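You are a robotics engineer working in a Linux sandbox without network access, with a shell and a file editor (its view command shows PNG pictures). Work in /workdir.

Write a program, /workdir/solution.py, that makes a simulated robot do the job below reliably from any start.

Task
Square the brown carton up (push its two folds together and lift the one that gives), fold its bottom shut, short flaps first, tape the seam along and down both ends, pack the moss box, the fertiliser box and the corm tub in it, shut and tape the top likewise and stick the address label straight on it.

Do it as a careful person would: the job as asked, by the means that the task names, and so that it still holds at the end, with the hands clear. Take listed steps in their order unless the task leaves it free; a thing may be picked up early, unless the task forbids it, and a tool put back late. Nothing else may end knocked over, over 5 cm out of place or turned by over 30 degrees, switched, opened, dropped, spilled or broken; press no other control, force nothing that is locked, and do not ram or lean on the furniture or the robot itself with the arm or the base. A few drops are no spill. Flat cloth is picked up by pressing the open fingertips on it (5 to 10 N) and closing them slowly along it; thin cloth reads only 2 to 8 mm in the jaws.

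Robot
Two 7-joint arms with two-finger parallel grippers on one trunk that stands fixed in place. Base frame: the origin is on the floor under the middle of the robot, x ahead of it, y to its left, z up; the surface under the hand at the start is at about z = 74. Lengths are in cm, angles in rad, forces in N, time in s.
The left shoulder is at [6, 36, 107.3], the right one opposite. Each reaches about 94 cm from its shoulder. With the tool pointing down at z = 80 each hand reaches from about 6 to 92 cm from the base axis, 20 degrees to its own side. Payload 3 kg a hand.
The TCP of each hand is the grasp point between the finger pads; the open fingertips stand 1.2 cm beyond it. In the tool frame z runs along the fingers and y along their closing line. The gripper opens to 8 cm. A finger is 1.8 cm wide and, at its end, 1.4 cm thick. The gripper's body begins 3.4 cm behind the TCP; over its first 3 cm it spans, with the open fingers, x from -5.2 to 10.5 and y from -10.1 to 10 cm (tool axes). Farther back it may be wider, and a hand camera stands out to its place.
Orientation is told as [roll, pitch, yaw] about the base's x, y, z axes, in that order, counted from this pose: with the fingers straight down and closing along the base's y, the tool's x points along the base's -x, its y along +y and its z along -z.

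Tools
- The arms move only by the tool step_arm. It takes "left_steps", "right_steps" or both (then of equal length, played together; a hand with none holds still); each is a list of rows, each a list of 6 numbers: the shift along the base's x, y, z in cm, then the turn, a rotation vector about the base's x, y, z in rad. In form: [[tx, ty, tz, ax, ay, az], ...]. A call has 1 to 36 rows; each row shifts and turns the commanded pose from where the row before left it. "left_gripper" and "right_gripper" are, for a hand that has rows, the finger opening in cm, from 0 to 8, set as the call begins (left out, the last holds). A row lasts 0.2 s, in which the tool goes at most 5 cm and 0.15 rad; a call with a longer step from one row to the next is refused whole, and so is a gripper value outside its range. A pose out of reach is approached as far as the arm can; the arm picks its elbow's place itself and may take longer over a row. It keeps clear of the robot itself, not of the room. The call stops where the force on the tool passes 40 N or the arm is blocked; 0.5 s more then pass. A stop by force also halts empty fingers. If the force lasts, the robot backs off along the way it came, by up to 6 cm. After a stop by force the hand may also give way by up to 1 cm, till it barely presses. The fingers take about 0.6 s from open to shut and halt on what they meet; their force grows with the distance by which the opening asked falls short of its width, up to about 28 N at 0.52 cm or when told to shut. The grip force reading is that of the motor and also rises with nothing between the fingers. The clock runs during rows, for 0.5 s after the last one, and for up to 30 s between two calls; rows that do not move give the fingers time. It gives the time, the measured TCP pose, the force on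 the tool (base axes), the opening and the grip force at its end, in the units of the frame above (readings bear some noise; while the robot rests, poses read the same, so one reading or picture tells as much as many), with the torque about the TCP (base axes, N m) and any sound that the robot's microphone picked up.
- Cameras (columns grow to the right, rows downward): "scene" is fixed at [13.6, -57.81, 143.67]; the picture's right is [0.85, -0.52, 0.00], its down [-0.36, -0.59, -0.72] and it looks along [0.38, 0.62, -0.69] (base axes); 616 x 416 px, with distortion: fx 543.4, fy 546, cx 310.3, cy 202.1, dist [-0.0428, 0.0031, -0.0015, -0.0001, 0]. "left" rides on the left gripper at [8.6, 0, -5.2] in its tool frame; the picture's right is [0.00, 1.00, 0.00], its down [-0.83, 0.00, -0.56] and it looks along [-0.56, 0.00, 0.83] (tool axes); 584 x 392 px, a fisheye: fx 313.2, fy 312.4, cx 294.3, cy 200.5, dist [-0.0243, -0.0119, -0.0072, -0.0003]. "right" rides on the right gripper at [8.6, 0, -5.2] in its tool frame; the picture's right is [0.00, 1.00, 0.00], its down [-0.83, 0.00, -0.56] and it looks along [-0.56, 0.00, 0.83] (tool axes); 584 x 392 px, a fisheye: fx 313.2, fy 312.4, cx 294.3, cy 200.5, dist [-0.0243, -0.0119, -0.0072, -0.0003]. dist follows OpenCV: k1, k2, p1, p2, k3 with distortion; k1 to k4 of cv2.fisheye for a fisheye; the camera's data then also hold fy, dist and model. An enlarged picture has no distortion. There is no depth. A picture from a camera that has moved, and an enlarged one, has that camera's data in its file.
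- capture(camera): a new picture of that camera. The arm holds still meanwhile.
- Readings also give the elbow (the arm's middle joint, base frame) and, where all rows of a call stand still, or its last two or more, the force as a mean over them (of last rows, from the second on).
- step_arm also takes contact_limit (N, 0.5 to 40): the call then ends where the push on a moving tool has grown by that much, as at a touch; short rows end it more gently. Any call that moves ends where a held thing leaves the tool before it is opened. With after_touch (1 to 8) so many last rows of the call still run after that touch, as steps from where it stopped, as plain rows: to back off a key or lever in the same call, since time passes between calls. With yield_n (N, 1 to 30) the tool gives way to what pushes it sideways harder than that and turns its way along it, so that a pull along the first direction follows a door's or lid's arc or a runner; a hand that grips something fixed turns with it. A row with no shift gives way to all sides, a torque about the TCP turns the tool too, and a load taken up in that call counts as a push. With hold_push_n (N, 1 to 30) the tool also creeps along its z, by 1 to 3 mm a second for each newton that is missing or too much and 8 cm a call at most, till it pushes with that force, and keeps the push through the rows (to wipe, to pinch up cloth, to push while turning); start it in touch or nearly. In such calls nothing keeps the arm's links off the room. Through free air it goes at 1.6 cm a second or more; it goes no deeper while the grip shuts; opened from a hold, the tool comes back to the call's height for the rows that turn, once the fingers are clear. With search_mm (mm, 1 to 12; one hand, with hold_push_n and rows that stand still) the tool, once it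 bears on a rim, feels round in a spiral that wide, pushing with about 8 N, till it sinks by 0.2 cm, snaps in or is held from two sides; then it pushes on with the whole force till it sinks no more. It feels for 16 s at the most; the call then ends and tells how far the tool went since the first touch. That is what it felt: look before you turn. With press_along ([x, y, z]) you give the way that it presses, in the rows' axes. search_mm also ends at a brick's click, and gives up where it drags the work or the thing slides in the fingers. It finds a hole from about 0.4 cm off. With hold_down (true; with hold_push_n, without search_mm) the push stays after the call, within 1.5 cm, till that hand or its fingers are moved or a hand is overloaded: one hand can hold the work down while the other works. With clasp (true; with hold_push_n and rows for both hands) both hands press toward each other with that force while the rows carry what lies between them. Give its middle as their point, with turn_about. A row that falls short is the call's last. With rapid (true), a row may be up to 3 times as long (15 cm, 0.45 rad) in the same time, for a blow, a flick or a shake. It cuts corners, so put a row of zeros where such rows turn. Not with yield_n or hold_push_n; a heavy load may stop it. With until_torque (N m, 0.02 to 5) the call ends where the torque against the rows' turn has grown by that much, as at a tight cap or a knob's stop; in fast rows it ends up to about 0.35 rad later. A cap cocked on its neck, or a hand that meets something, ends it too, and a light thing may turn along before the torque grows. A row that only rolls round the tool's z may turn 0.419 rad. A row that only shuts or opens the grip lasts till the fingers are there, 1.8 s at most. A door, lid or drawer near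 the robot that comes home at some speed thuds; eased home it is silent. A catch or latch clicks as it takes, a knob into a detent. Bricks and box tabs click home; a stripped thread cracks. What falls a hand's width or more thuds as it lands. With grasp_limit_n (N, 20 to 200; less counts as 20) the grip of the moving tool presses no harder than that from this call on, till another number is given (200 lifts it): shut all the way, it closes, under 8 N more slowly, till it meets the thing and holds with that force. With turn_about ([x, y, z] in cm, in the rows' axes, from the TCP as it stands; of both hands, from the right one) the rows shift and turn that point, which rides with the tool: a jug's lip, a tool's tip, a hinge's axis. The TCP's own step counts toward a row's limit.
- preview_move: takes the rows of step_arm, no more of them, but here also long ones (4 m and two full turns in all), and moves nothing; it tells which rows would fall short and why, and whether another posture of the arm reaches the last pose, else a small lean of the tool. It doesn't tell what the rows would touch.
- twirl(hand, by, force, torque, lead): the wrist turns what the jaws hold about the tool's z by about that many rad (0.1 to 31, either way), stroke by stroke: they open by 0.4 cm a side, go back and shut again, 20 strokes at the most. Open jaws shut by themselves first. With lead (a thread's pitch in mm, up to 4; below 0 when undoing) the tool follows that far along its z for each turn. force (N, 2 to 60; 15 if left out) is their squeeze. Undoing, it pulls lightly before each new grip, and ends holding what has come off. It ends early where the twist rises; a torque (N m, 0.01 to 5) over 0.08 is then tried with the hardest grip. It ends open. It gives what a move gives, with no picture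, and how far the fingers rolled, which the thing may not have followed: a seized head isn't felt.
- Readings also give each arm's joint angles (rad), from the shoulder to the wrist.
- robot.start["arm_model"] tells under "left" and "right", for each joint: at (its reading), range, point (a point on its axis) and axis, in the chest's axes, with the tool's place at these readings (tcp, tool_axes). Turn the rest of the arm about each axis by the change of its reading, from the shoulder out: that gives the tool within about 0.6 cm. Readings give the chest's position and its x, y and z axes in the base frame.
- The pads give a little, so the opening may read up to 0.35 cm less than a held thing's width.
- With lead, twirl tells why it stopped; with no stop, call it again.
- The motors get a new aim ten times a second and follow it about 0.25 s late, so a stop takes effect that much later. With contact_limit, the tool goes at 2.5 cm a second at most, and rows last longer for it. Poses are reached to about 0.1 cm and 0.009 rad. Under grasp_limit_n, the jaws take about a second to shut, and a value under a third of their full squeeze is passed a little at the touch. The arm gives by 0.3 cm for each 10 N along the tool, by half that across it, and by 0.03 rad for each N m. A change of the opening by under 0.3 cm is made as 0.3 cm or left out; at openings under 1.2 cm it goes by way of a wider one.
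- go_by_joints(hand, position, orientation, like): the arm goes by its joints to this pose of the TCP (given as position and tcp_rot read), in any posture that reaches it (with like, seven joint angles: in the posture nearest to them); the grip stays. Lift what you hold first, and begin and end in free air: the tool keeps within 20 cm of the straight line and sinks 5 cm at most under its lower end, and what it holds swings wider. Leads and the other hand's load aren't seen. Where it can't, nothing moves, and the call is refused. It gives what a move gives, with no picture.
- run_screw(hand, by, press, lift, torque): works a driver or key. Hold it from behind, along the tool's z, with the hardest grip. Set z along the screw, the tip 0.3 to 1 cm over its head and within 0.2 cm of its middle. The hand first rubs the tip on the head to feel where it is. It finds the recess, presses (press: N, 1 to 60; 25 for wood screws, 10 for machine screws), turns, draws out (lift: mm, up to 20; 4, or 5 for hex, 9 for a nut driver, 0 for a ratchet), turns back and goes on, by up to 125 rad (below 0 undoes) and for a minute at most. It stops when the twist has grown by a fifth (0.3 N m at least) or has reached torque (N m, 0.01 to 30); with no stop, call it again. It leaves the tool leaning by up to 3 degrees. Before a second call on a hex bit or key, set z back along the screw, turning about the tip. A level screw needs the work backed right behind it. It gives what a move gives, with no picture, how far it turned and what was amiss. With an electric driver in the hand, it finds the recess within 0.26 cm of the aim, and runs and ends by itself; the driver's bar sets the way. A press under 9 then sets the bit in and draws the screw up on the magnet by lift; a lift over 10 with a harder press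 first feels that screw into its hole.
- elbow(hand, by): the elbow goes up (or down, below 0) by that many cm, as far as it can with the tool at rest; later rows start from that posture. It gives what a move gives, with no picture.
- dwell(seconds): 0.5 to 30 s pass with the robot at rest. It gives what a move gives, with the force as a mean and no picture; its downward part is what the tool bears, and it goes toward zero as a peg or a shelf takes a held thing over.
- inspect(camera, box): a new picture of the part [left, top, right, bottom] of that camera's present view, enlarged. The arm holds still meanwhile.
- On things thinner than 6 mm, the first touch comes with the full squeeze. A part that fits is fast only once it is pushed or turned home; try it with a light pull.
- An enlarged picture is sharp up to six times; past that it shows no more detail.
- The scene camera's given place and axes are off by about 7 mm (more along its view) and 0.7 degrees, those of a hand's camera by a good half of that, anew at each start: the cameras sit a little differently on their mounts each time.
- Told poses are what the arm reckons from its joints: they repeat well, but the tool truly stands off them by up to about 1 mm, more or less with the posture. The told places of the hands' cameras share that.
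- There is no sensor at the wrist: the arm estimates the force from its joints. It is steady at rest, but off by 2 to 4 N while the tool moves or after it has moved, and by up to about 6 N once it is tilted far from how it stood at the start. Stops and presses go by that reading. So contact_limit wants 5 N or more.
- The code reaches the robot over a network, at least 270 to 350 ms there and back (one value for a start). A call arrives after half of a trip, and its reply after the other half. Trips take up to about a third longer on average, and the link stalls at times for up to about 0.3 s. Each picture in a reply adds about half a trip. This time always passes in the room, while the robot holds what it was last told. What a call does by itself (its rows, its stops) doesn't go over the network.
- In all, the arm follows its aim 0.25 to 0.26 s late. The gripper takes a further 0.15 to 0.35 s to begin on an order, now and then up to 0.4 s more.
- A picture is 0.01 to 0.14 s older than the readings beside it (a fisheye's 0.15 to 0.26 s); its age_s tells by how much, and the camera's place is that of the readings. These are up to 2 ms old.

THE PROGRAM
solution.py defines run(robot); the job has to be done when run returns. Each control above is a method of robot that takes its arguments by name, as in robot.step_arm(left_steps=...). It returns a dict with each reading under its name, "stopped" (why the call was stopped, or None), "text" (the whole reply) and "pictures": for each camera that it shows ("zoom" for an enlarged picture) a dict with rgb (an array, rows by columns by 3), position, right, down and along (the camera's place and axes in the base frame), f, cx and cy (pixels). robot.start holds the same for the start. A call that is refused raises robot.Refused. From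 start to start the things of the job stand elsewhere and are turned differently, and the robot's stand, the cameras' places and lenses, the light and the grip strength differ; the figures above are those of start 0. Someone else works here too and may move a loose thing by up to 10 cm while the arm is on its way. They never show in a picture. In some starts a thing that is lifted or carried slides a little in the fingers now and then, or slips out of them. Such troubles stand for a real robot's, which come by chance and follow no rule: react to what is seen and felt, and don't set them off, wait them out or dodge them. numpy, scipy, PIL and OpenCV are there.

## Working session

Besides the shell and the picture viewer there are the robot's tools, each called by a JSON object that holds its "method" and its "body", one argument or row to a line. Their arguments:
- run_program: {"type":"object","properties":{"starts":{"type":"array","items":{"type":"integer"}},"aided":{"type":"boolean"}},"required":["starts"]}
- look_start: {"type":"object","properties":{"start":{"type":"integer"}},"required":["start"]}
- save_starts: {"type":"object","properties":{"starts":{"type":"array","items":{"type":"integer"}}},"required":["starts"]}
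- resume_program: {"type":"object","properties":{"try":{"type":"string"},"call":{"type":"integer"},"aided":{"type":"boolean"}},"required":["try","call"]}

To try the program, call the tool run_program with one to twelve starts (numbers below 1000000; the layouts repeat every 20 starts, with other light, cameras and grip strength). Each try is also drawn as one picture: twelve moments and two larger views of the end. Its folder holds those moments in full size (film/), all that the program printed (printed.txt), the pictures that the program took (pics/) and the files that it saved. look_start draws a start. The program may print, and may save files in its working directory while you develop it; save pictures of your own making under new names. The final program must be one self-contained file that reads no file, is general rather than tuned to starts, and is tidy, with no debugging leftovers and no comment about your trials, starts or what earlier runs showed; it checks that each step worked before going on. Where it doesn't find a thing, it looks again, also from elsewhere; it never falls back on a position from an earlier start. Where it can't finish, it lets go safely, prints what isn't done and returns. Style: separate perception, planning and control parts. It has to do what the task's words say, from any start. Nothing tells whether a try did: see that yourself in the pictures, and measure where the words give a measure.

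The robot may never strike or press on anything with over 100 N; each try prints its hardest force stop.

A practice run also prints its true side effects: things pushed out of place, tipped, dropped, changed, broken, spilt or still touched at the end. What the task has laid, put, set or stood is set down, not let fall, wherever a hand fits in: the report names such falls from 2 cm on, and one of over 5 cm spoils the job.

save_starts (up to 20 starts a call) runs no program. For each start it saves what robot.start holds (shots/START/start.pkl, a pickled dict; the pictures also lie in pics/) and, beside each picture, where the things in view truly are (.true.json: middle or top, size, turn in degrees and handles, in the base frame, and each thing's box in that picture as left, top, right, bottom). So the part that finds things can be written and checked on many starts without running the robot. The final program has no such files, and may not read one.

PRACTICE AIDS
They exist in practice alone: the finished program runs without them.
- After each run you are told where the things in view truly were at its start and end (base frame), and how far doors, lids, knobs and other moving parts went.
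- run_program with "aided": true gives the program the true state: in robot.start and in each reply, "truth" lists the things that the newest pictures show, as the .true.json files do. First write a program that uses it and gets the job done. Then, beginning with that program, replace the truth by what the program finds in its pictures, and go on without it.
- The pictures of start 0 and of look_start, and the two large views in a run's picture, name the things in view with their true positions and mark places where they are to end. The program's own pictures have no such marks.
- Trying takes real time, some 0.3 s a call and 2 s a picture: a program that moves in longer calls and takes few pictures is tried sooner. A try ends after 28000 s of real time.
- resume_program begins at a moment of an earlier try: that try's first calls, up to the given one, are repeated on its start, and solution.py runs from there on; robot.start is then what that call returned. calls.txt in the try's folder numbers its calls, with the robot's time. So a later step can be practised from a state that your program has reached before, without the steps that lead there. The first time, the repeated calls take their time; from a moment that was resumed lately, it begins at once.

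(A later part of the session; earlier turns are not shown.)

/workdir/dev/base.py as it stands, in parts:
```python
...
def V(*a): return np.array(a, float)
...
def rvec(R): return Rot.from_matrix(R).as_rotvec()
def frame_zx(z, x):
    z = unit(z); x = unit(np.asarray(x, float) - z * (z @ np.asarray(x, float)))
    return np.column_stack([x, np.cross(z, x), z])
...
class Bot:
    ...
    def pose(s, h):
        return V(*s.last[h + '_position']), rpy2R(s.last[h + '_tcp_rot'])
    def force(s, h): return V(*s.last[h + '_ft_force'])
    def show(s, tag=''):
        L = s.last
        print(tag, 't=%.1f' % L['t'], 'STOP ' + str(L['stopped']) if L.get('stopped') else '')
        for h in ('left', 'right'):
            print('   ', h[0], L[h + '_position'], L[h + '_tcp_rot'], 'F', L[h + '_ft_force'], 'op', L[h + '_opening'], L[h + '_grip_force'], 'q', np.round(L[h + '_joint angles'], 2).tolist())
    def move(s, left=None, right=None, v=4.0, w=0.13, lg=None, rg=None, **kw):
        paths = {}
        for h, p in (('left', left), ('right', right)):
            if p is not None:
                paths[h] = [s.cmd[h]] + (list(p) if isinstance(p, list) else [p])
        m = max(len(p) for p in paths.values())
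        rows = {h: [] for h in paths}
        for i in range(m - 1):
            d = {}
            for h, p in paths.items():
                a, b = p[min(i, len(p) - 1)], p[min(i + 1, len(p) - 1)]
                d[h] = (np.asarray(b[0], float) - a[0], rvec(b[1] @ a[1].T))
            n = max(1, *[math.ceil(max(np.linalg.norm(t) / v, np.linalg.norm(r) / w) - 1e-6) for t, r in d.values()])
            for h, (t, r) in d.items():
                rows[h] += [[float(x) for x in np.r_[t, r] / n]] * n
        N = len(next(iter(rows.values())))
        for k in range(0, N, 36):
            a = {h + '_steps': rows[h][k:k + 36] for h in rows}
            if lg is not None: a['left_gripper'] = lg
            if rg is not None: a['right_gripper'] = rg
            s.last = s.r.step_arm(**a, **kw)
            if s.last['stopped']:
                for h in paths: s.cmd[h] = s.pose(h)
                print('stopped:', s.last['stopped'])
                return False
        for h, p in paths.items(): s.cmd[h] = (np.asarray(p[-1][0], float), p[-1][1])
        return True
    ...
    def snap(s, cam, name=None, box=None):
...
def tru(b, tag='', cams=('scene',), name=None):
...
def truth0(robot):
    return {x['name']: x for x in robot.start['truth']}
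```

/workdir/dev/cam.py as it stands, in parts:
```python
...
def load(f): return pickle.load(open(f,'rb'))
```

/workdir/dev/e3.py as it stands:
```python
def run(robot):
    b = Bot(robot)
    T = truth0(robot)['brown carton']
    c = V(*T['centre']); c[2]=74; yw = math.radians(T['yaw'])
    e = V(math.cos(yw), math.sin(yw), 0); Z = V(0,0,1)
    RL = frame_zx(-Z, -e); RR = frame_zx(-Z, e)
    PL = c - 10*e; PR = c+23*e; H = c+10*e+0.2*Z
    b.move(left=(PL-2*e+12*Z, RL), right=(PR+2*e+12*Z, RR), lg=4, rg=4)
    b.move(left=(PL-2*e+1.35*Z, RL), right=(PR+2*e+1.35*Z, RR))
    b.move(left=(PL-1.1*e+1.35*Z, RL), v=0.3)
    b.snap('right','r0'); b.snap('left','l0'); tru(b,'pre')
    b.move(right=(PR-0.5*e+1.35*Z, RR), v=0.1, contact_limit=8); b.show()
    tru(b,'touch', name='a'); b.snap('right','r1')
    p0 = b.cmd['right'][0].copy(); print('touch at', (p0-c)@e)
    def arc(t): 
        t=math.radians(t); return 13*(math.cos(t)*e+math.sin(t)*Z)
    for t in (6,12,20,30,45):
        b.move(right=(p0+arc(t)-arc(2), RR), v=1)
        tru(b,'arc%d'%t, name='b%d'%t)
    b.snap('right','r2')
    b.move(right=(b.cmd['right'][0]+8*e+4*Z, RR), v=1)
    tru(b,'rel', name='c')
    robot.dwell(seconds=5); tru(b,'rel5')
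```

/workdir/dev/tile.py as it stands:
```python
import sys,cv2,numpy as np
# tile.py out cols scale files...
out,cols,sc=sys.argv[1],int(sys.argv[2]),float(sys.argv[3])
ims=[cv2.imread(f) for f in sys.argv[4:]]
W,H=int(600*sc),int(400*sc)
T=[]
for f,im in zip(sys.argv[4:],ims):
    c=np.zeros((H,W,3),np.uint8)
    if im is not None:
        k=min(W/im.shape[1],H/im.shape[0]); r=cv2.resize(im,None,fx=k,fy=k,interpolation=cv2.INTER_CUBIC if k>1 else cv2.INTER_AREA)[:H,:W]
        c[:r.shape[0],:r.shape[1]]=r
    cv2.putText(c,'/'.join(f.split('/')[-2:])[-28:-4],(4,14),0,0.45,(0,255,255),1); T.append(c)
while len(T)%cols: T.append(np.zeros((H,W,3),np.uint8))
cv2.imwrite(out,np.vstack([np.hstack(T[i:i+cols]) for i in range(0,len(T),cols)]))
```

{"method": "run_program", "body": {
  "starts": [0],
  "aided": true
}}

```text
start 0: the program ran to its end; ended at 35 s after 24 calls; force stops 2, the hardest at 40 N; side effects: none; picture: runs/004_start0/film.png
truly, at the start (base frame, cm): brown carton middle [44.9, -3.1, 74.2], turned -95.0 degrees; moss box middle [38.7, 23.1, 76.0], turned 105.0 degrees; brown carton inside top [41.0, -2.7, 80.8], turned -95.0 degrees; fertiliser box middle [36.7, 14.6, 75.5], turned -27.0 degrees; corm tub middle [47.7, 14.8, 76.6], turned 159.0 degrees; address label middle [57.0, 14.5, 81.5], turned -89.0 degrees; brown carton back top flap middle [51.7, -16.6, 75.0], turned to 0.0 degrees (shut 90.0, open 0.0); brown carton back wall middle [43.9, -16.0, 75.0], turned to 178.0 degrees (shut 90.0, open 0.0); brown carton right top flap middle [51.1, -20.1, 74.4], turned to -0.0 degrees (shut 90.0, open 0.0); brown carton right wall middle [43.6, -19.5, 74.4], turned to 2.0 degrees (shut 90.0, open 0.0); brown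 carton back bottom flap middle [36.0, -15.4, 75.0], turned to 0.0 degrees (shut 90.0, open 0.0); brown carton right bottom flap middle [36.1, -18.9, 74.4], turned to -0.0 degrees (shut 90.0, open 0.0); brown carton front top flap middle [52.8, -3.7, 74.2], turned to 0.0 degrees (shut 90.0, open 0.0); brown carton left top flap middle [52.7, -0.2, 74.8], turned to 0.0 degrees (shut 90.0, open 0.0); brown carton left wall middle [45.2, 0.4, 74.8], turned to 2.0 degrees (shut 90.0, open 0.0); brown carton front bottom flap middle [37.1, -2.4, 74.2], turned to 0.0 degrees (shut 90.0, open 0.0)
truly, at the end (base frame, cm): brown carton middle [44.9, -3.0, 74.2], turned -94.0 degrees; moss box middle [38.7, 23.1, 76.0], turned 105.0 degrees; brown carton inside top [40.9, -2.7, 80.8], turned -94.0 degrees; fertiliser box middle [36.7, 14.6, 75.5], turned -27.0 degrees; corm tub middle [47.7, 14.8, 76.6], turned 159.0 degrees; address label middle [57.0, 14.5, 81.5], turned -89.0 degrees; brown carton left wall middle [45.2, 0.5, 74.8], turned to 2.0 degrees (shut 90.0, open 0.0); brown carton left top flap middle [52.6, 0.0, 74.8], turned to 0.0 degrees (shut 90.0, open 0.0); brown carton left bottom flap middle [37.7, 1.1, 74.8], turned to 0.0 degrees (shut 90.0, open 0.0); brown carton front top flap middle [52.8, -3.6, 74.2], turned to -0.0 degrees (shut 90.0, open 0.0); brown carton front bottom flap middle [37.0, -2.4, 74.2], turned to -0.0 degrees (shut 90.0, open 0.0); label feeder middle [61.0, 14.6, 77.7], turned -89.0 degrees; brown carton right wall middle [43.7, -19.4, 74.4], turned to 2.0 degrees (shut 90.0, open 0.0); brown carton right bottom flap middle [36.2, -18.9, 74.4], turned to 0.0 degrees (shut 90.0, open 0.0); brown carton right top flap middle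 [51.1, -20.0, 74.4], turned to 0.0 degrees (shut 90.0, open 0.0); brown carton back wall middle [43.9, -15.9, 75.0], turned to 178.0 degrees (shut 90.0, open 0.0)
truly, parts that move: brown carton back top flap turns from 90 (shut) to 0 (open) degrees: 0 at the start, 0 to 0 on the way, 0 at the end; brown carton back wall turns from 90 (shut) to 0 (open) degrees: 178 at the start, 178 to 178 on the way, 178 at the end; brown carton right top flap turns from 90 (shut) to 0 (open) degrees: -0 at the start, -0 to -0 on the way, 0 at the end; brown carton right wall turns from 90 (shut) to 0 (open) degrees: 2 at the start, 2 to 2 on the way, 2 at the end; brown carton back bottom flap turns from 90 (shut) to 0 (open) degrees: 0 at the start, 0 to 0 on the way, 0 at the end; brown carton right bottom flap turns from 90 (shut) to 0 (open) degrees: -0 at the start, -0 to -0 on the way, 0 at the end; brown carton front top flap turns from 90 (shut) to 0 (open) degrees: 0 at the start, 0 to 0 on the way, -0 at the end; brown carton left top flap turns from 90 (shut) to 0 (open) degrees: 0 at the start, 0 to 0 on the way, 0 at the end
stopped: stopped in row 3 (left hand): the force on the tool passed its limit at 40 N (the readings are from after the stop); the commanded pose is now the measured one
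stopped: stopped in row 7 (left hand): the force on the tool passed its limit at 40 N (the readings are from after the stop); the commanded pose is now the measured one
## pre C[44.9, -3.1, 74.2] y-95.0 t0 BBF=0 BTF=0 BW=178 FBF=0 FTF=0 LBF=0 LTF=0 LW=2 RBF=-0 RTF=-0 RW=2  FL [0.8, -1.7, -1.6] FR [-0.3, -0.4, 1.5]
stopped: stopped in row 30 (right hand): the force on the tool changed by as much as was asked; the commanded pose now lies on the row's line, as far along as the tool got
 t=15.3 STOP stopped in row 30 (right hand): the force on the tool changed by as much as was asked; the commanded pose now lies on the row's line, as far along as the tool got
    l [45.88, 8.32, 76.59] [0.005, 0.002, -1.658] F [1.0, -1.5, -1.4] op 4.01 0.1 q [0.42, 0.47, 0.15, 2.4, -0.26, 0.28, -0.86]
    r [42.76, -26.12, 76.03] [0.003, -0.001, 1.478] F [-2.3, -1.6, 3.0] op 4.01 0.1 q [0.32, 0.34, -0.03, 2.73, 0.14, 0.08, -1.32]
## touch C[44.9, -3.0, 74.5] y-94.0 t2 BBF=0 BTF=0 BW=178 FBF=-0 FTF=0 LBF=0 LTF=0 LW=2 RBF=0 RTF=0 RW=2  FL [1.0, -1.5, -1.4] FR [-2.3, -1.6, 3.0]
touch at 23.11891523955197
## arc6 C[44.9, -3.0, 74.2] y-94.0 t0 BBF=0 BTF=0 BW=178 FBF=-0 FTF=-0 LBF=0 LTF=0 LW=2 RBF=0 RTF=0 RW=2  FL [0.6, -1.7, -1.5] FR [-2.2, -0.9, 0.2]
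## arc12 C[44.9, -3.0, 74.2] y-94.0 t0 BBF=0 BTF=0 BW=178 FBF=-0 FTF=-0 LBF=0 LTF=0 LW=2 RBF=0 RTF=0 RW=2  FL [0.6, -1.6, -1.4] FR [-1.0, 0.3, 1.1]
## arc20 C[44.9, -3.0, 74.2] y-94.0 t0 BBF=0 BTF=0 BW=178 FBF=-0 FTF=-0 LBF=0 LTF=0 LW=2 RBF=0 RTF=0 RW=2  FL [0.4, -1.5, -1.4] FR [-0.5, -1.0, 2.0]
## arc30 C[44.9, -3.0, 74.2] y-94.0 t0 BBF=0 BTF=0 BW=178 FBF=-0 FTF=-0 LBF=0 LTF=0 LW=2 RBF=0 RTF=0 RW=2  FL [0.5, -1.6, -1.3] FR [-2.2, -0.6, 0.5]
## arc45 C[44.9, -3.0, 74.2] y-94.0 t0 BBF=0 BTF=0 BW=178 FBF=-0 FTF=-0 LBF=0 LTF=0 LW=2 RBF=0 RTF=0 RW=2  FL [0.3, -1.7, -1.0] FR [0.3, -1.9, 0.6]
## rel C[44.9, -3.0, 74.2] y-94.0 t0 BW=178 FBF=-0 FTF=-0 LBF=0 LTF=0 LW=2 RBF=0 RTF=0 RW=2  FL [0.0, -1.4, -0.9] FR [-0.9, -1.5, 0.9]
## rel5 C[44.9, -3.0, 74.2] y-94.0 t0 BW=178 FBF=-0 FTF=-0 LBF=0 LTF=0 LW=2 RBF=0 RTF=0 RW=2  FL [0.0, -1.4, -0.9] FR [-0.9, -1.5, 0.9]
```

```bash
cd $(/workdir/last); grep -E '##|touch|stop' printed.txt | cut -c1-260; python3 ../../dev/tile.py /tmp/a.png 3 0.9 r0.png r1.png b12_scene.png b45_scene.png r2.png c_scene.png
```

```text
stopped: stopped in row 3 (left hand): the force on the tool passed its limit at 40 N (the readings are from after the stop); the commanded pose is now the measured one
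stopped: stopped in row 7 (left hand): the force on the tool passed its limit at 40 N (the readings are from after the stop); the commanded pose is now the measured one
## pre C[44.9, -3.1, 74.2] y-95.0 t0 BBF=0 BTF=0 BW=178 FBF=0 FTF=0 LBF=0 LTF=0 LW=2 RBF=-0 RTF=-0 RW=2  FL [0.8, -1.7, -1.6] FR [-0.3, -0.4, 1.5]
stopped: stopped in row 30 (right hand): the force on the tool changed by as much as was asked; the commanded pose now lies on the row's line, as far along as the tool got
 t=15.3 STOP stopped in row 30 (right hand): the force on the tool changed by as much as was asked; the commanded pose now lies on the row's line, as far along as the tool got
## touch C[44.9, -3.0, 74.5] y-94.0 t2 BBF=0 BTF=0 BW=178 FBF=-0 FTF=0 LBF=0 LTF=0 LW=2 RBF=0 RTF=0 RW=2  FL [1.0, -1.5, -1.4] FR [-2.3, -1.6, 3.0]
touch at 23.11891523955197
## arc6 C[44.9, -3.0, 74.2] y-94.0 t0 BBF=0 BTF=0 BW=178 FBF=-0 FTF=-0 LBF=0 LTF=0 LW=2 RBF=0 RTF=0 RW=2  FL [0.6, -1.7, -1.5] FR [-2.2, -0.9, 0.2]
## arc12 C[44.9, -3.0, 74.2] y-94.0 t0 BBF=0 BTF=0 BW=178 FBF=-0 FTF=-0 LBF=0 LTF=0 LW=2 RBF=0 RTF=0 RW=2  FL [0.6, -1.6, -1.4] FR [-1.0, 0.3, 1.1]
## arc20 C[44.9, -3.0, 74.2] y-94.0 t0 BBF=0 BTF=0 BW=178 FBF=-0 FTF=-0 LBF=0 LTF=0 LW=2 RBF=0 RTF=0 RW=2  FL [0.4, -1.5, -1.4] FR [-0.5, -1.0, 2.0]
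## arc30 C[44.9, -3.0, 74.2] y-94.0 t0 BBF=0 BTF=0 BW=178 FBF=-0 FTF=-0 LBF=0 LTF=0 LW=2 RBF=0 RTF=0 RW=2  FL [0.5, -1.6, -1.3] FR [-2.2, -0.6, 0.5]
## arc45 C[44.9, -3.0, 74.2] y-94.0 t0 BBF=0 BTF=0 BW=178 FBF=-0 FTF=-0 LBF=0 LTF=0 LW=2 RBF=0 RTF=0 RW=2  FL [0.3, -1.7, -1.0] FR [0.3, -1.9, 0.6]
## rel C[44.9, -3.0, 74.2] y-94.0 t0 BW=178 FBF=-0 FTF=-0 LBF=0 LTF=0 LW=2 RBF=0 RTF=0 RW=2  FL [0.0, -1.4, -0.9] FR [-0.9, -1.5, 0.9]
## rel5 C[44.9, -3.0, 74.2] y-94.0 t0 BW=178 FBF=-0 FTF=-0 LBF=0 LTF=0 LW=2 RBF=0 RTF=0 RW=2  FL [0.0, -1.4, -0.9] FR [-0.9, -1.5, 0.9]
```

View /tmp/a.png

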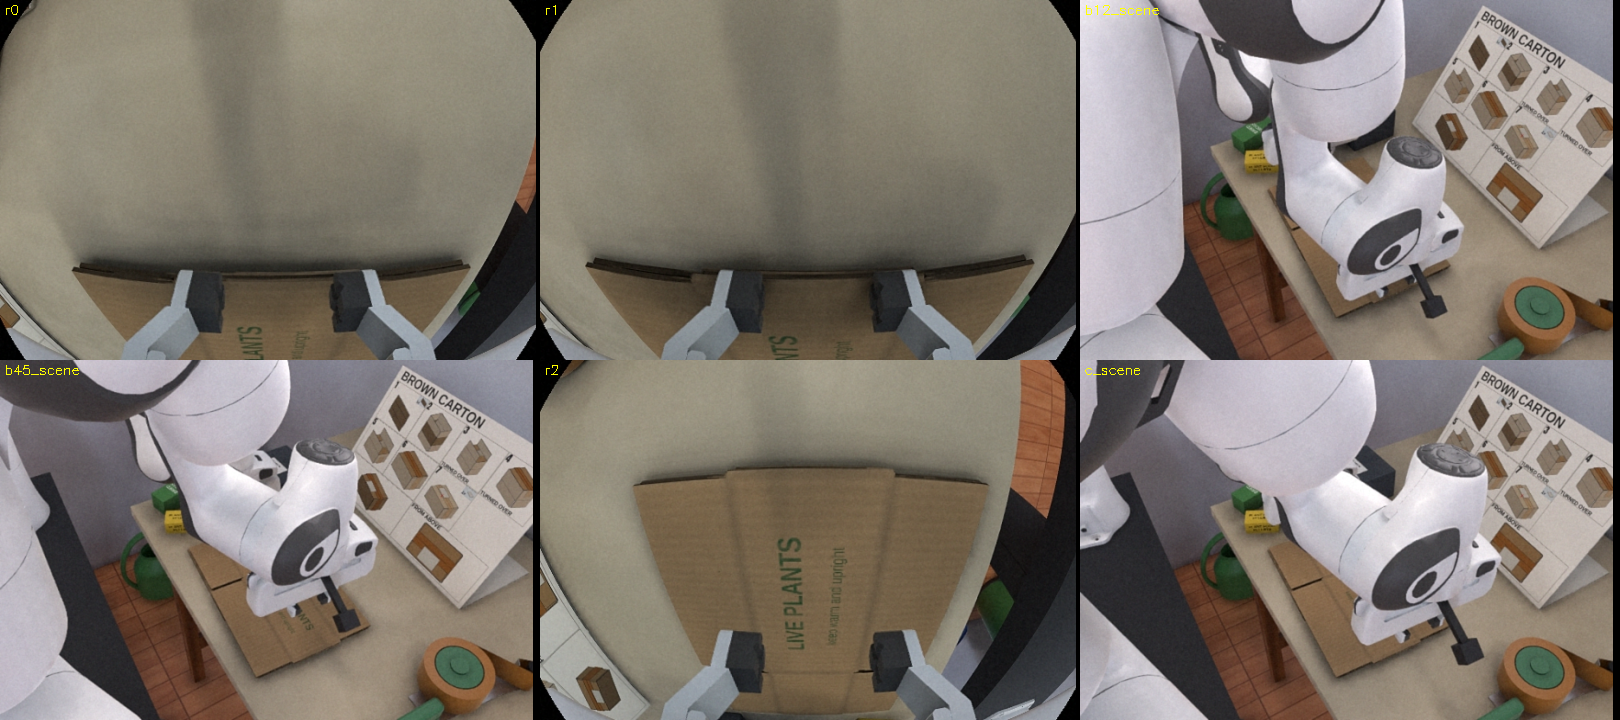

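```bash
cd /workdir; cat >> dev/base.py <<'EOF'

_print = print
def print(*a):
    with open('log.txt', 'a') as f: _print(*a, file=f)
EOF
sed -i "s/print('stopped:', s.last\['stopped'\])/print('stopped:', s.last['stopped'][:90])/; s/'STOP ' + str(L\['stopped'\]) if/'STOP' if/" dev/base.py; ./mk dev/base.py dev/e3.py
```

```text
(no output)
```

{"method": "run_program", "body": {
  "starts": [16],
  "aided": true
}}

```text
start 16: the program ran to its end; ended at 36 s after 24 calls; force stops 1, the hardest at 40 N; side effects: none; picture: runs/005_start16/film.png
truly, at the start (base frame, cm): brown carton middle [46.3, -8.7, 74.2], turned -107.0 degrees; moss box middle [50.7, 20.8, 76.0], turned -178.0 degrees; brown carton inside top [42.5, -7.5, 80.8], turned -107.0 degrees; fertiliser box middle [50.4, 8.2, 75.5], turned 41.0 degrees; corm tub middle [40.1, 19.6, 76.6], turned 119.0 degrees; address label middle [63.3, 18.0, 81.5], turned -85.0 degrees; brown carton back top flap middle [50.1, -23.4, 75.0], turned to 0.0 degrees (shut 90.0, open 0.0); brown carton right top flap middle [48.7, -26.6, 74.4], turned to -0.0 degrees (shut 90.0, open 0.0); brown carton back wall middle [42.6, -21.1, 75.0], turned to 178.0 degrees (shut 90.0, open 0.0); label feeder middle [67.2, 18.3, 77.7], turned -85.0 degrees; brown carton front top flap middle [53.9, -11.0, 74.2], turned to 0.0 degrees (shut 90.0, open 0.0); brown carton right wall middle [41.5, -24.5, 74.4], turned to 2.0 degrees (shut 90.0, open 0.0); brown carton left top flap middle [54.5, -7.5, 74.8], turned to 0.0 degrees (shut 90.0, open 0.0); green tape gun middle [51.8, -42.9, 76.9], turned 2.0 degrees; brown carton left wall middle [47.3, -5.3, 74.8], turned to 2.0 degrees (shut 90.0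, open 0.0); brown carton back bottom flap middle [35.0, -18.8, 75.0], turned to 0.0 degrees (shut 90.0, open 0.0)
truly, at the end (base frame, cm): brown carton middle [46.5, -8.2, 74.2], turned -107.0 degrees; brown carton inside top [42.7, -7.1, 80.8], turned -107.0 degrees; fertiliser box middle [50.4, 8.2, 75.5], turned 41.0 degrees; corm tub middle [40.1, 19.6, 76.6], turned 119.0 degrees; brown carton left wall middle [47.5, -4.9, 74.8], turned to 2.0 degrees (shut 90.0, open 0.0); brown carton left top flap middle [54.7, -7.1, 74.8], turned to 0.0 degrees (shut 90.0, open 0.0); brown carton left bottom flap middle [40.4, -2.7, 74.8], turned to 0.0 degrees (shut 90.0, open 0.0); brown carton front top flap middle [54.0, -10.6, 74.2], turned to 0.0 degrees (shut 90.0, open 0.0); brown carton front bottom flap middle [39.0, -5.9, 74.2], turned to -0.0 degrees (shut 90.0, open 0.0); brown carton right wall middle [41.6, -24.0, 74.4], turned to 2.0 degrees (shut 90.0, open 0.0); brown carton right bottom flap middle [34.5, -21.8, 74.4], turned to -0.1 degrees (shut 90.0, open 0.0); brown carton right top flap middle [48.8, -26.2, 74.4], turned to -0.0 degrees (shut 90.0, open 0.0); brown carton back wall middle [42.7, -20.6, 75.0], turned to 178.0 degrees (shut 90.0, open 0.0); green tape gun middle [51.8, -42.9, 76.9], turned 2.0 degrees; brown carton back bottom flap middle [35.1, -18.3, 75.0], turned to 0.1 degrees (shut 90.0, open 0.0); brown carton back top flap middle [50.2, -23.0, 75.0], turned to 0.1 degrees (shut 90.0, open 0.0)
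truly, parts that move: brown carton back top flap turns from 90 (shut) to 0 (open) degrees: 0 at the start, 0 to 0.1 on the way, 0.1 at the end; brown carton right top flap turns from 90 (shut) to 0 (open) degrees: -0 at the start, -0 to -0 on the way, -0 at the end; brown carton back wall turns from 90 (shut) to 0 (open) degrees: 178 at the start, 178 to 178 on the way, 178 at the end; brown carton front top flap turns from 90 (shut) to 0 (open) degrees: 0 at the start, 0 to 0 on the way, 0 at the end; brown carton right wall turns from 90 (shut) to 0 (open) degrees: 2 at the start, 2 to 2 on the way, 2 at the end; brown carton left top flap turns from 90 (shut) to 0 (open) degrees: 0 at the start, 0 to 0 on the way, 0 at the end; brown carton left wall turns from 90 (shut) to 0 (open) degrees: 2 at the start, 2 to 2 on the way, 2 at the end; brown carton back bottom flap turns from 90 (shut) to 0 (open) degrees: 0 at the start, 0 to 0.1 on the way, 0.1 at the end
```

```bash
cd $(/workdir/last); cat log.txt | cut -c1-260; python3 ../../dev/tile.py /tmp/a.png 3 0.8 r0.png r1.png b12_scene.png b45_scene.png r2.png c_scene.png
```

```text
stopped: stopped in row 3 (left hand): the force on the tool passed its limit at 40 N (the readings
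## pre C[46.3, -8.7, 74.2] y-107.0 t0 BBF=0 BTF=0 BW=178 FBF=0 FTF=0 LBF=0 LTF=0 LW=2 RBF=-0 RTF=-0 RW=2  FL [-0.2, -0.1, 0.8] FR [1.0, -2.4, 0.4]
stopped: stopped in row 20 (right hand): the force on the tool changed by as much as was asked; the
 t=14.0 STOP
    l [49.71, 2.25, 75.35] [0.002, 0.002, -1.868] F [-0.2, 0.1, -0.3] op 4.0 0.0 q [0.42, 0.62, 0.21, 2.16, -0.32, 0.4, -0.99]
    r [39.45, -30.97, 75.37] [0.003, 0.0, 1.273] F [-0.2, -1.9, 0.2] op 4.0 0.0 q [0.17, 0.32, 0.01, 2.84, 0.14, -0.02, -1.23]
## touch C[46.5, -8.2, 74.2] y-107.0 t0 BBF=0 BTF=0 BW=178 FBF=0 FTF=0 LBF=0 LTF=0 LW=2 RBF=-0 RTF=-0 RW=2  FL [-0.2, 0.1, -0.3] FR [-0.2, -1.9, 0.2]
touch at 23.299653092647546
## arc6 C[46.6, -8.1, 74.2] y-107.0 t0 BBF=0 BTF=0 BW=178 FBF=0 FTF=0 LBF=0 LTF=0 LW=2 RBF=-0 RTF=-0 RW=2  FL [-0.5, 0.7, -1.1] FR [0.1, -1.3, -1.7]
## arc12 C[46.6, -8.1, 74.6] y-107.0 t2 BBF=0 BTF=0 BW=178 FBF=0 FTF=0 LBF=0 LTF=0 LW=2 RBF=-0 RTF=-0 RW=2  FL [0.0, 3.1, -1.1] FR [0.8, -3.8, -1.5]
## arc20 C[46.5, -8.2, 74.2] y-107.0 t0 BBF=0.1 BTF=0.1 BW=178 FBF=-0 FTF=0 LBF=0 LTF=0 LW=2 RBF=-0.1 RTF=-0 RW=2  FL [-0.1, 0.3, 0.6] FR [1.7, -0.2, 0.3]
## arc30 C[46.5, -8.2, 74.2] y-107.0 t0 BBF=0.1 BTF=0.1 BW=178 FBF=-0 FTF=0 LBF=0 LTF=0 LW=2 RBF=-0.1 RTF=-0 RW=2  FL [-0.3, 0.0, 0.9] FR [1.5, -1.4, -0.3]
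## arc45 C[46.5, -8.2, 74.2] y-107.0 t0 BBF=0.1 BTF=0.1 BW=178 FBF=-0 FTF=0 LBF=0 LTF=0 LW=2 RBF=-0.1 RTF=-0 RW=2  FL [-0.2, 0.1, 0.8] FR [0.7, -2.3, 0.2]
## rel C[46.5, -8.2, 74.2] y-107.0 t0 BBF=0.1 BTF=0.1 BW=178 FBF=-0 FTF=0 LBF=0 LTF=0 LW=2 RBF=-0.1 RTF=-0 RW=2  FL [-0.2, 0.1, 0.8] FR [0.9, 0.7, 0.0]
## rel5 C[46.5, -8.2, 74.2] y-107.0 t0 BBF=0.1 BTF=0.1 BW=178 FBF=-0 FTF=0 LBF=0 LTF=0 LW=2 RBF=-0.1 RTF=-0 RW=2  FL [-0.2, 0.1, 0.8] FR [0.9, 0.7, 0.0]
```

View /tmp/a.png

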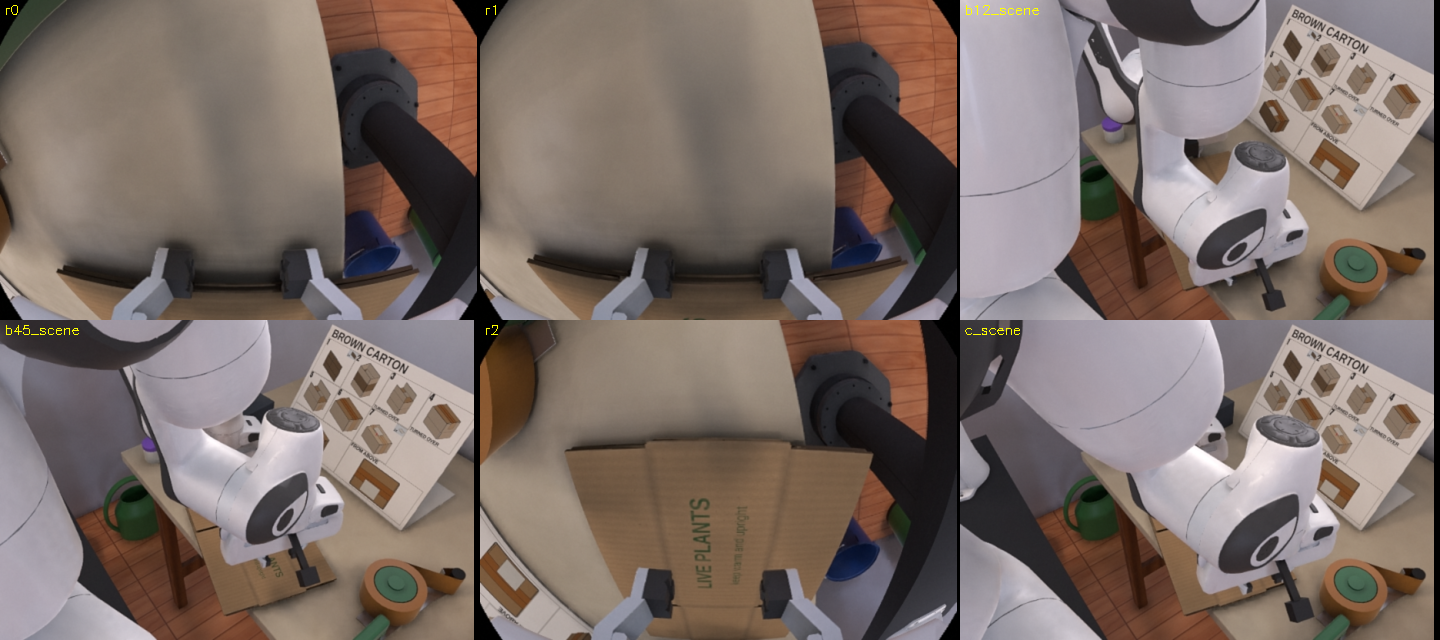

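```bash
cd /workdir; cat > dev/e3.py <<'EOF'
def run(robot):
    b = Bot(robot)
    T = truth0(robot)['brown carton']
    c = V(*T['centre']); c[2]=74; yw = math.radians(T['yaw'])
    e = V(math.cos(yw), math.sin(yw), 0); Z = V(0,0,1)
    RL = frame_zx(-Z, -e); RR = frame_zx(-Z, e)
    PL = c - 10*e; PR = c+23*e; H = c+10*e+0.2*Z
    b.move(left=(PL-2*e+12*Z, RL), right=(PR+2*e+12*Z, RR), lg=4, rg=4)
    b.move(left=(PL-2*e+3*Z, RL), right=(PR+2*e+3*Z, RR),v=2)
    b.move(left=(PL-2*e+1.35*Z, RL), right=(PR+2*e+1.35*Z, RR),v=0.3)
    b.move(left=(PL-1.1*e+1.35*Z, RL), v=0.3)
    b.move(right=(PR-0.5*e+1.35*Z, RR), v=0.1, contact_limit=8)
    p0 = b.cmd['right'][0].copy(); print('touch at', (p0-c)@e)
    def arc(t): 
        t=math.radians(t); return 13*(math.cos(t)*e+math.sin(t)*Z)
    def rep(tag):
        tru(b,tag+' %.2f %.2f |%.2f'%((b.pose('right')[0]-p0)@e,(b.pose('right')[0]-p0)[2],(b.pose('left')[0]-PL)@e), name=tag)
    for k in range(1,9):
        b.move(right=(p0-0.12*k*e, RR), v=0.1); rep('p%d'%k)
        if abs(b.force('right')@e)>22: break
    p1 = b.cmd['right'][0].copy()
    for t in (4,6,9,12,16,20,30,45):
        b.move(right=(p1+arc(t)-arc(2), RR), v=0.5); rep('a%d'%t)
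    b.snap('right','r2')
    b.move(right=(b.cmd['right'][0]+8*e+4*Z, RR), v=1)
    tru(b,'rel', name='c')
    robot.dwell(seconds=5); tru(b,'rel5')
EOF
./mk dev/base.py dev/e3.py
```

```text
(no output)
```

{"method": "run_program", "body": {
  "starts": [16],
  "aided": true
}}

```text
start 16: the program ran to its end; ended at 56 s after 42 calls; force stops 0; side effects: none; picture: runs/006_start16/film.png
truly, at the start (base frame, cm): brown carton middle [46.3, -8.7, 74.2], turned -107.0 degrees; moss box middle [50.7, 20.8, 76.0], turned -178.0 degrees; brown carton inside top [42.5, -7.5, 80.8], turned -107.0 degrees; fertiliser box middle [50.4, 8.2, 75.5], turned 41.0 degrees; corm tub middle [40.1, 19.6, 76.6], turned 119.0 degrees; address label middle [63.3, 18.0, 81.5], turned -85.0 degrees; brown carton back top flap middle [50.1, -23.4, 75.0], turned to 0.0 degrees (shut 90.0, open 0.0); brown carton right top flap middle [48.7, -26.6, 74.4], turned to -0.0 degrees (shut 90.0, open 0.0); brown carton back wall middle [42.6, -21.1, 75.0], turned to 178.0 degrees (shut 90.0, open 0.0); label feeder middle [67.2, 18.3, 77.7], turned -85.0 degrees; brown carton front top flap middle [53.9, -11.0, 74.2], turned to 0.0 degrees (shut 90.0, open 0.0); brown carton right wall middle [41.5, -24.5, 74.4], turned to 2.0 degrees (shut 90.0, open 0.0); brown carton left top flap middle [54.5, -7.5, 74.8], turned to 0.0 degrees (shut 90.0, open 0.0); green tape gun middle [51.8, -42.9, 76.9], turned 2.0 degrees; brown carton left wall middle [47.3, -5.3, 74.8], turned to 2.0 degrees (shut 90.0, open 0.0); brown carton back bottom flap middle [35.0, -18.8, 75.0], turned to 0.0 degrees (shut 90.0, open 0.0)
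truly, at the end (base frame, cm): brown carton middle [46.4, -8.5, 74.2], turned -107.0 degrees; moss box middle [50.7, 20.8, 76.0], turned -178.0 degrees; brown carton inside top [42.6, -7.3, 80.8], turned -107.0 degrees; fertiliser box middle [50.4, 8.2, 75.5], turned 41.0 degrees; corm tub middle [40.1, 19.6, 76.6], turned 119.0 degrees; address label middle [63.3, 18.0, 81.5], turned -85.0 degrees; brown carton left wall middle [47.5, -4.9, 76.2], turned to 14.6 degrees (shut 90.0, open 0.0); brown carton left top flap middle [54.6, -7.1, 76.2], turned to 0.0 degrees (shut 90.0, open 0.0); brown carton left bottom flap middle [40.3, -2.7, 76.2], turned to 0.0 degrees (shut 90.0, open 0.0); brown carton front top flap middle [53.9, -10.8, 74.2], turned to 0.1 degrees (shut 90.0, open 0.0); brown carton front bottom flap middle [38.8, -6.2, 74.2], turned to 0.1 degrees (shut 90.0, open 0.0); brown carton right wall middle [41.6, -24.1, 75.8], turned to 14.6 degrees (shut 90.0, open 0.0); brown carton back wall middle [42.7, -20.5, 77.8], turned to 165.4 degrees (shut 90.0, open 0.0); brown carton right top flap middle [48.7, -26.3, 75.8], turned to -0.0 degrees (shut 90.0, open 0.0); brown carton right bottom flap middle [34.4, -21.9, 75.8], turned to -0.0 degrees (shut 90.0, open 0.0); brown carton back top flap middle [50.2, -22.8, 77.8], turned to 0.0 degrees (shut 90.0, open 0.0)
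truly, parts that move: brown carton back top flap turns from 90 (shut) to 0 (open) degrees: 0 at the start, 0 to 0 on the way, 0 at the end; brown carton right top flap turns from 90 (shut) to 0 (open) degrees: -0 at the start, -0 to -0 on the way, -0 at the end; brown carton back wall turns from 90 (shut) to 0 (open) degrees: 178 at the start, 136.5 to 178 on the way, 165.4 at the end; brown carton front top flap turns from 90 (shut) to 0 (open) degrees: 0 at the start, 0 to 0.1 on the way, 0.1 at the end; brown carton right wall turns from 90 (shut) to 0 (open) degrees: 2 at the start, 2 to 43.5 on the way, 14.6 at the end; brown carton left top flap turns from 90 (shut) to 0 (open) degrees: 0 at the start, 0 to 0 on the way, 0 at the end; brown carton left wall turns from 90 (shut) to 0 (open) degrees: 2 at the start, 2 to 43.5 on the way, 14.6 at the end; brown carton back bottom flap turns from 90 (shut) to 0 (open) degrees: 0 at the start, 0 to 0 on the way, 0 at the end
```

```bash
cd $(/workdir/last); cat log.txt | sed -E 's/[A-Z]{3}=-?0(\.[0-9])? //g' | cut -c1-260
```

```text
stopped: stopped in row 19 (right hand): the force on the tool changed by as much as was asked; the
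touch at 23.381213010801098
## p1 -0.01 0.00 |-1.39 C[46.5, -8.2, 74.2] y-107.0 t0 BW=178 LW=2  FL [-0.2, 3.1, -1.0] FR [1.2, -2.5, 1.1]
## p2 -0.11 -0.01 |-1.48 C[46.5, -8.1, 74.2] y-107.0 t0 BW=178 LW=2  FL [0.4, 4.7, -0.7] FR [0.5, -4.8, 1.7]
## p3 -0.14 -0.01 |-1.51 C[46.6, -8.1, 74.2] y-107.0 t0 BW=178 LW=2  FL [0.6, 5.1, -0.7] FR [0.3, -5.6, 2.3]
## p4 -0.25 -0.02 |-1.58 C[46.6, -8.0, 74.2] y-107.0 t0 BW=178 LW=2  FL [0.9, 7.1, -0.4] FR [-0.5, -7.8, 2.8]
## p5 -0.30 -0.02 |-1.62 C[46.6, -8.0, 74.2] y-107.0 t0 BW=178 LW=2  FL [1.3, 8.5, -0.1] FR [-1.0, -9.8, 3.1]
## p6 -0.34 -0.01 |-1.71 C[46.6, -7.9, 74.2] y-107.0 t0 BW=178 LW=2  FL [1.9, 9.6, -0.2] FR [-2.8, -10.7, 2.5]
## p7 -0.41 -0.01 |-1.77 C[46.7, -7.9, 74.2] y-107.0 t0 BW=178 LW=2  FL [2.1, 10.8, 0.0] FR [-3.3, -12.3, 2.9]
## p8 -0.51 -0.03 |-1.87 C[46.7, -7.8, 74.2] y-107.0 t0 BW=178 LW=2  FL [2.9, 12.4, 0.1] FR [-3.2, -15.4, 3.3]
## a4 -0.60 0.32 |-1.91 C[46.7, -7.7, 74.3] y-107.0 t1 BW=178 LW=2  FL [3.3, 13.4, -0.1] FR [-4.8, -15.7, 0.2]
## a6 -0.59 0.76 |-1.92 C[46.7, -7.7, 74.4] y-107.0 t1 BW=178 LW=2  FL [3.3, 13.5, 0.0] FR [-3.8, -14.6, 0.4]
## a9 -0.61 1.45 |-1.93 C[46.7, -7.7, 74.2] y-107.0 t0 BW=175 LW=5 RW=5  FL [3.9, 14.3, 0.5] FR [-4.1, -17.1, -0.9]
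## a12 -0.77 2.15 |-1.96 C[46.7, -7.7, 74.2] y-107.0 t0 BW=171.9 LW=8.1 RW=8.1  FL [3.9, 14.7, -0.2] FR [-4.1, -17.3, 0.2]
## a16 -0.94 3.03 |-2.01 C[46.7, -7.7, 74.2] y-107.0 t0 BW=167.9 LW=12.1 RW=12.1  FL [4.2, 15.9, 0.4] FR [-3.9, -17.5, 0.3]
## a20 -1.22 3.93 |-2.05 C[46.7, -7.6, 74.2] y-107.0 t0 BW=163.9 LW=16.1 RW=16.1  FL [4.5, 16.7, 0.8] FR [-3.8, -19.3, 3.2]
## a30 -2.10 6.13 |-2.15 C[46.7, -7.6, 74.2] y-107.0 t0 BW=153.6 LW=26.4 RW=26.4  FL [5.0, 18.3, 0.5] FR [-5.3, -20.0, 7.4]
## a45 -4.20 9.04 |-2.19 C[46.7, -7.6, 74.2] y-107.0 t0 BW=136.6 LW=43.5 RW=43.4  FL [5.3, 19.4, 0.7] FR [-8.0, -17.7, 14.2]
## rel C[46.4, -8.5, 74.2] y-107.0 t0 BW=165.4 LW=14.6 RW=14.6  FL [-1.0, 0.1, 0.2] FR [2.0, 0.9, 0.2]
## rel5 C[46.4, -8.5, 74.2] y-107.0 t0 BW=165.4 LW=14.6 RW=14.6  FL [-1.0, 0.1, 0.2] FR [2.0, 0.9, 0.2]
```

```bash
cd /workdir
cat > dev/kin.py <<'EOF'
class Arm:
    """Kinematics of one arm, from the joint axes that the robot reports."""
    def __init__(self, model, chest, axes):
        A = np.array(axes, float).T
        self.q0 = np.array(model['at'])
        self.lo, self.hi = np.array(model['range']).T
        self.point = np.array(model['point']) @ A.T + chest
        axis = np.array(model['axis']) @ A.T
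        self.axis = axis / np.linalg.norm(axis, axis=1)[:, None]
        self.tcp = A @ np.array(model['tcp']) + chest
        u, _, vt = np.linalg.svd(A @ np.array(model['tool_axes']).T)
        self.tool = u @ vt
        self.K = np.array([[[0, -z, y], [z, 0, -x], [-y, x, 0]] for x, y, z in self.axis])
        self.K2 = self.K @ self.K

    def fk(self, q):
        d = np.asarray(q) - self.q0
        turns = np.eye(3) + np.sin(d)[:, None, None] * self.K + (1 - np.cos(d))[:, None, None] * self.K2
        R, t = np.eye(3), np.zeros(3)
        points, axes = np.zeros((7, 3)), np.zeros((7, 3))
        for i in range(7):
            points[i], axes[i] = R @ self.point[i] + t, R @ self.axis[i]
            R = R @ turns[i]
            t = points[i] - R @ self.point[i]
        return R @ self.tcp + t, R @ self.tool, points, axes

    def ik(self, p, R, q, margin=0.08, steps=40, centre=0.15):
        q = np.array(q, float)
        mid, half = (self.lo + self.hi) / 2, (self.hi - self.lo) / 2
        for k in range(steps):
            tp, tR, points, axes = self.fk(q)
            err = np.r_[(p - tp) / 30, rvec(R @ tR.T)]
            size = np.linalg.norm(err)
            if size < 1e-3 and k > 3:
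                break
            J = np.vstack([np.cross(axes, tp - points).T / 30, axes.T])
            near = (q - mid) / half
            W = 1 / (1 + 20 * near ** 8)
            Jp = (J * W).T @ np.linalg.inv((J * W) @ J.T + 1e-4 * np.eye(6))
            drift = -centre * near ** 5 if k < steps - 6 else np.zeros(7)
            dq = Jp @ err + drift - Jp @ (J @ drift)
            q = np.clip(q + dq * min(1, 0.4 / (np.abs(dq).max() + 1e-9)), self.lo + margin, self.hi - margin)
        tp, tR, _, _ = self.fk(q)
        return q, np.linalg.norm(np.r_[(p - tp) / 30, rvec(R @ tR.T)]) < 0.01

    def room(self, q):
        return float(np.minimum(q - self.lo, self.hi - q).min())
EOF
cat > dev/off.py <<'EOF'
import pickle,json,sys,os
D=os.path.dirname(os.path.abspath(__file__))
exec(open(D+'/base.py').read().split('_print = print')[0]); exec(open(D+'/kin.py').read())
S0=pickle.load(open(D+'/../shots/0/start.pkl','rb'))
ARM={h:Arm(S0['arm_model'][h],V(*S0['chest position']),S0['chest axes']) for h in ('left','right')}
X,Y,Z=np.eye(3)
rng=np.random.default_rng(0)
def best(h,path,n=12):
    a=ARM[h]; out=(-1,None)
    for i in range(n):
        q=a.q0 if i==0 else np.clip(a.q0+rng.normal(0,[.7,.5,.7,.4,1.3,.8,1.8]),a.lo+.1,a.hi-.1)
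        qs=[]
        for p,R in path:
            q,ok=a.ik(p,R,q)
            if not ok or (qs and np.abs(q-qs[-1]).max()>1.0) or a.fk(q)[2][3][2]<95: break
            qs.append(q)
        else:
            m=min(a.room(q) for q in qs)
            if m>out[0]: out=(m,qs)
    return out
EOF
cd dev; cat > t1.py <<'EOF'
from off import *
print(ARM['left'].fk([0.24, 0.08, 0.28, 2.3, 1.68, 0.93, -2.32])[0], ARM['right'].fk([0.66, 0.28, -0.45, 2.25, -0.25, 0.69, 1.88])[0])
def gunpose(roller,d,lean):
    # lean: handle tilt from vertical toward travel direction d
    l=math.radians(lean); u=-(math.cos(l)*Z+math.sin(l)*d); v=-(math.cos(l)*d-math.sin(l)*Z); w=np.cross(u,v)
    p=roller-21*u+3.25*v
    return p,u,v,w
for c in (V(43,-22,0),V(45,-8,0),V(58,-22,0),V(60,-10,0)):
  print(c)
  for az in range(0,360,30):
    d=V(math.cos(math.radians(az)),math.sin(math.radians(az)),0); s=''
    for cam in (-1,):
      for top in (89.6,83.1):
        path=[]
        for t,z,lean in ((-11.2,-5,-25),(-11.2,1,-15),(0,1.2,15),(11,1.2,40),(11.2,-2,55),(11.2,-6,65)):
            p,u,v,w=gunpose(c+t*d+(top+z)*Z,d,lean); path.append((p,frame_zx(-w,cam*u)))
        m,qs=best('right',path,8); s+=' %.2f'%m
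    print('  az',az,s, None if qs is None else (np.round(qs[0],1).tolist(),np.round(qs[-1],1).tolist()))
EOF
time python3 t1.py
```

```text
[ 50.32967493  -2.37220205 103.25978474] [ 58.81357705 -27.73248227  89.21389683]
[ 43. -22.   0.]
  az 0  0.49 0.49 ([1.3, 0.2, -0.1, 2.5, -0.4, 1.9, 0.3], [0.7, 1.2, -0.2, 1.0, -1.0, 1.9, -2.0])
  az 30  -1.00 -1.00 None
  az 60  -1.00 -1.00 None
  az 90  -1.00 -1.00 None
  az 120  -1.00 -1.00 None
  az 150  -1.00 -1.00 None
  az 180  -1.00 -1.00 None
  az 210  0.23 0.27 ([0.5, 0.9, -0.6, 1.5, 1.6, 2.2, 1.2], [0.4, 0.6, -0.9, 2.7, 0.6, 1.9, -1.5])
  az 240  0.74 0.78 ([0.3, 0.9, 0.0, 1.3, 1.0, 2.1, 1.2], [-0.4, 0.5, -0.1, 2.2, 0.1, 2.0, -1.2])
  az 270  0.55 0.67 ([0.4, 0.9, 0.2, 1.3, 0.7, 2.3, 1.1], [-0.5, 0.9, 0.4, 1.6, -0.4, 2.3, -1.1])
  az 300  0.45 0.60 ([1.0, 0.8, -0.3, 1.5, 0.4, 2.4, 0.5], [0.1, 1.1, -0.1, 1.1, -0.6, 2.3, -1.7])
  az 330  0.55 0.42 ([1.0, 0.5, 0.0, 2.0, -0.0, 2.2, 0.4], [0.3, 1.3, -0.1, 0.8, -1.0, 2.2, -2.0])
[45. -8.  0.]
  az 0  -1.00 -1.00 None
  az 30  -1.00 -1.00 None
  az 60  -1.00 -1.00 None
  az 90  -1.00 -1.00 None
  az 120  -1.00 -1.00 None
  az 150  -1.00 -1.00 None
  az 180  -1.00 -1.00 None
  az 210  0.11 0.12 ([0.1, 1.0, 0.3, 1.3, 1.2, 1.6, 1.4], [-0.4, 0.2, 0.2, 2.9, 0.8, 1.5, -1.1])
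  az 240  0.50 0.37 ([0.4, 1.4, 0.2, 0.6, 1.2, 2.1, 1.6], [-0.2, 0.5, 0.0, 2.3, 0.3, 1.9, -1.0])
  az 270  -1.00 -1.00 None
  az 300  -1.00 -1.00 None
  az 330  -1.00 -1.00 None
[ 58. -22.   0.]
  az 0  -1.00 -1.00 None
  az 30  -1.00 -1.00 None
  az 60  -1.00 -1.00 None
  az 90  -1.00 -1.00 None
  az 120  -1.00 -1.00 None
  az 150  -1.00 -1.00 None
  az 180  -1.00 0.11 ([0.3, 1.2, -0.7, 1.1, 2.1, 1.9, 1.5], [1.7, -0.5, -2.1, 2.9, 1.1, 1.2, -1.0])
  az 210  -1.00 -1.00 None
  az 240  -1.00 -1.00 None
  az 270  -1.00 -1.00 None
  az 300  -1.00 -1.00 None
  az 330  -1.00 -1.00 None
[ 60. -10.   0.]
  az 0  -1.00 -1.00 None
  az 30  -1.00 -1.00 None
  az 60  0.22 -1.00 None
  az 90  -1.00 -1.00 None
  az 120  -1.00 -1.00 None
  az 150  -1.00 -1.00 None
  az 180  0.08 0.14 ([0.1, 1.2, -0.1, 0.9, 1.7, 1.6, 1.5], [0.3, 0.3, -0.1, 2.9, 1.8, 1.6, -1.1])
  az 210  -1.00 -1.00 None
  az 240  -1.00 -1.00 None
  az 270  -1.00 -1.00 None
  az 300  -1.00 -1.00 None
  az 330  -1.00 -1.00 None
real	0m5.111s
user	0m5.155s
sys	0m0.060s
```

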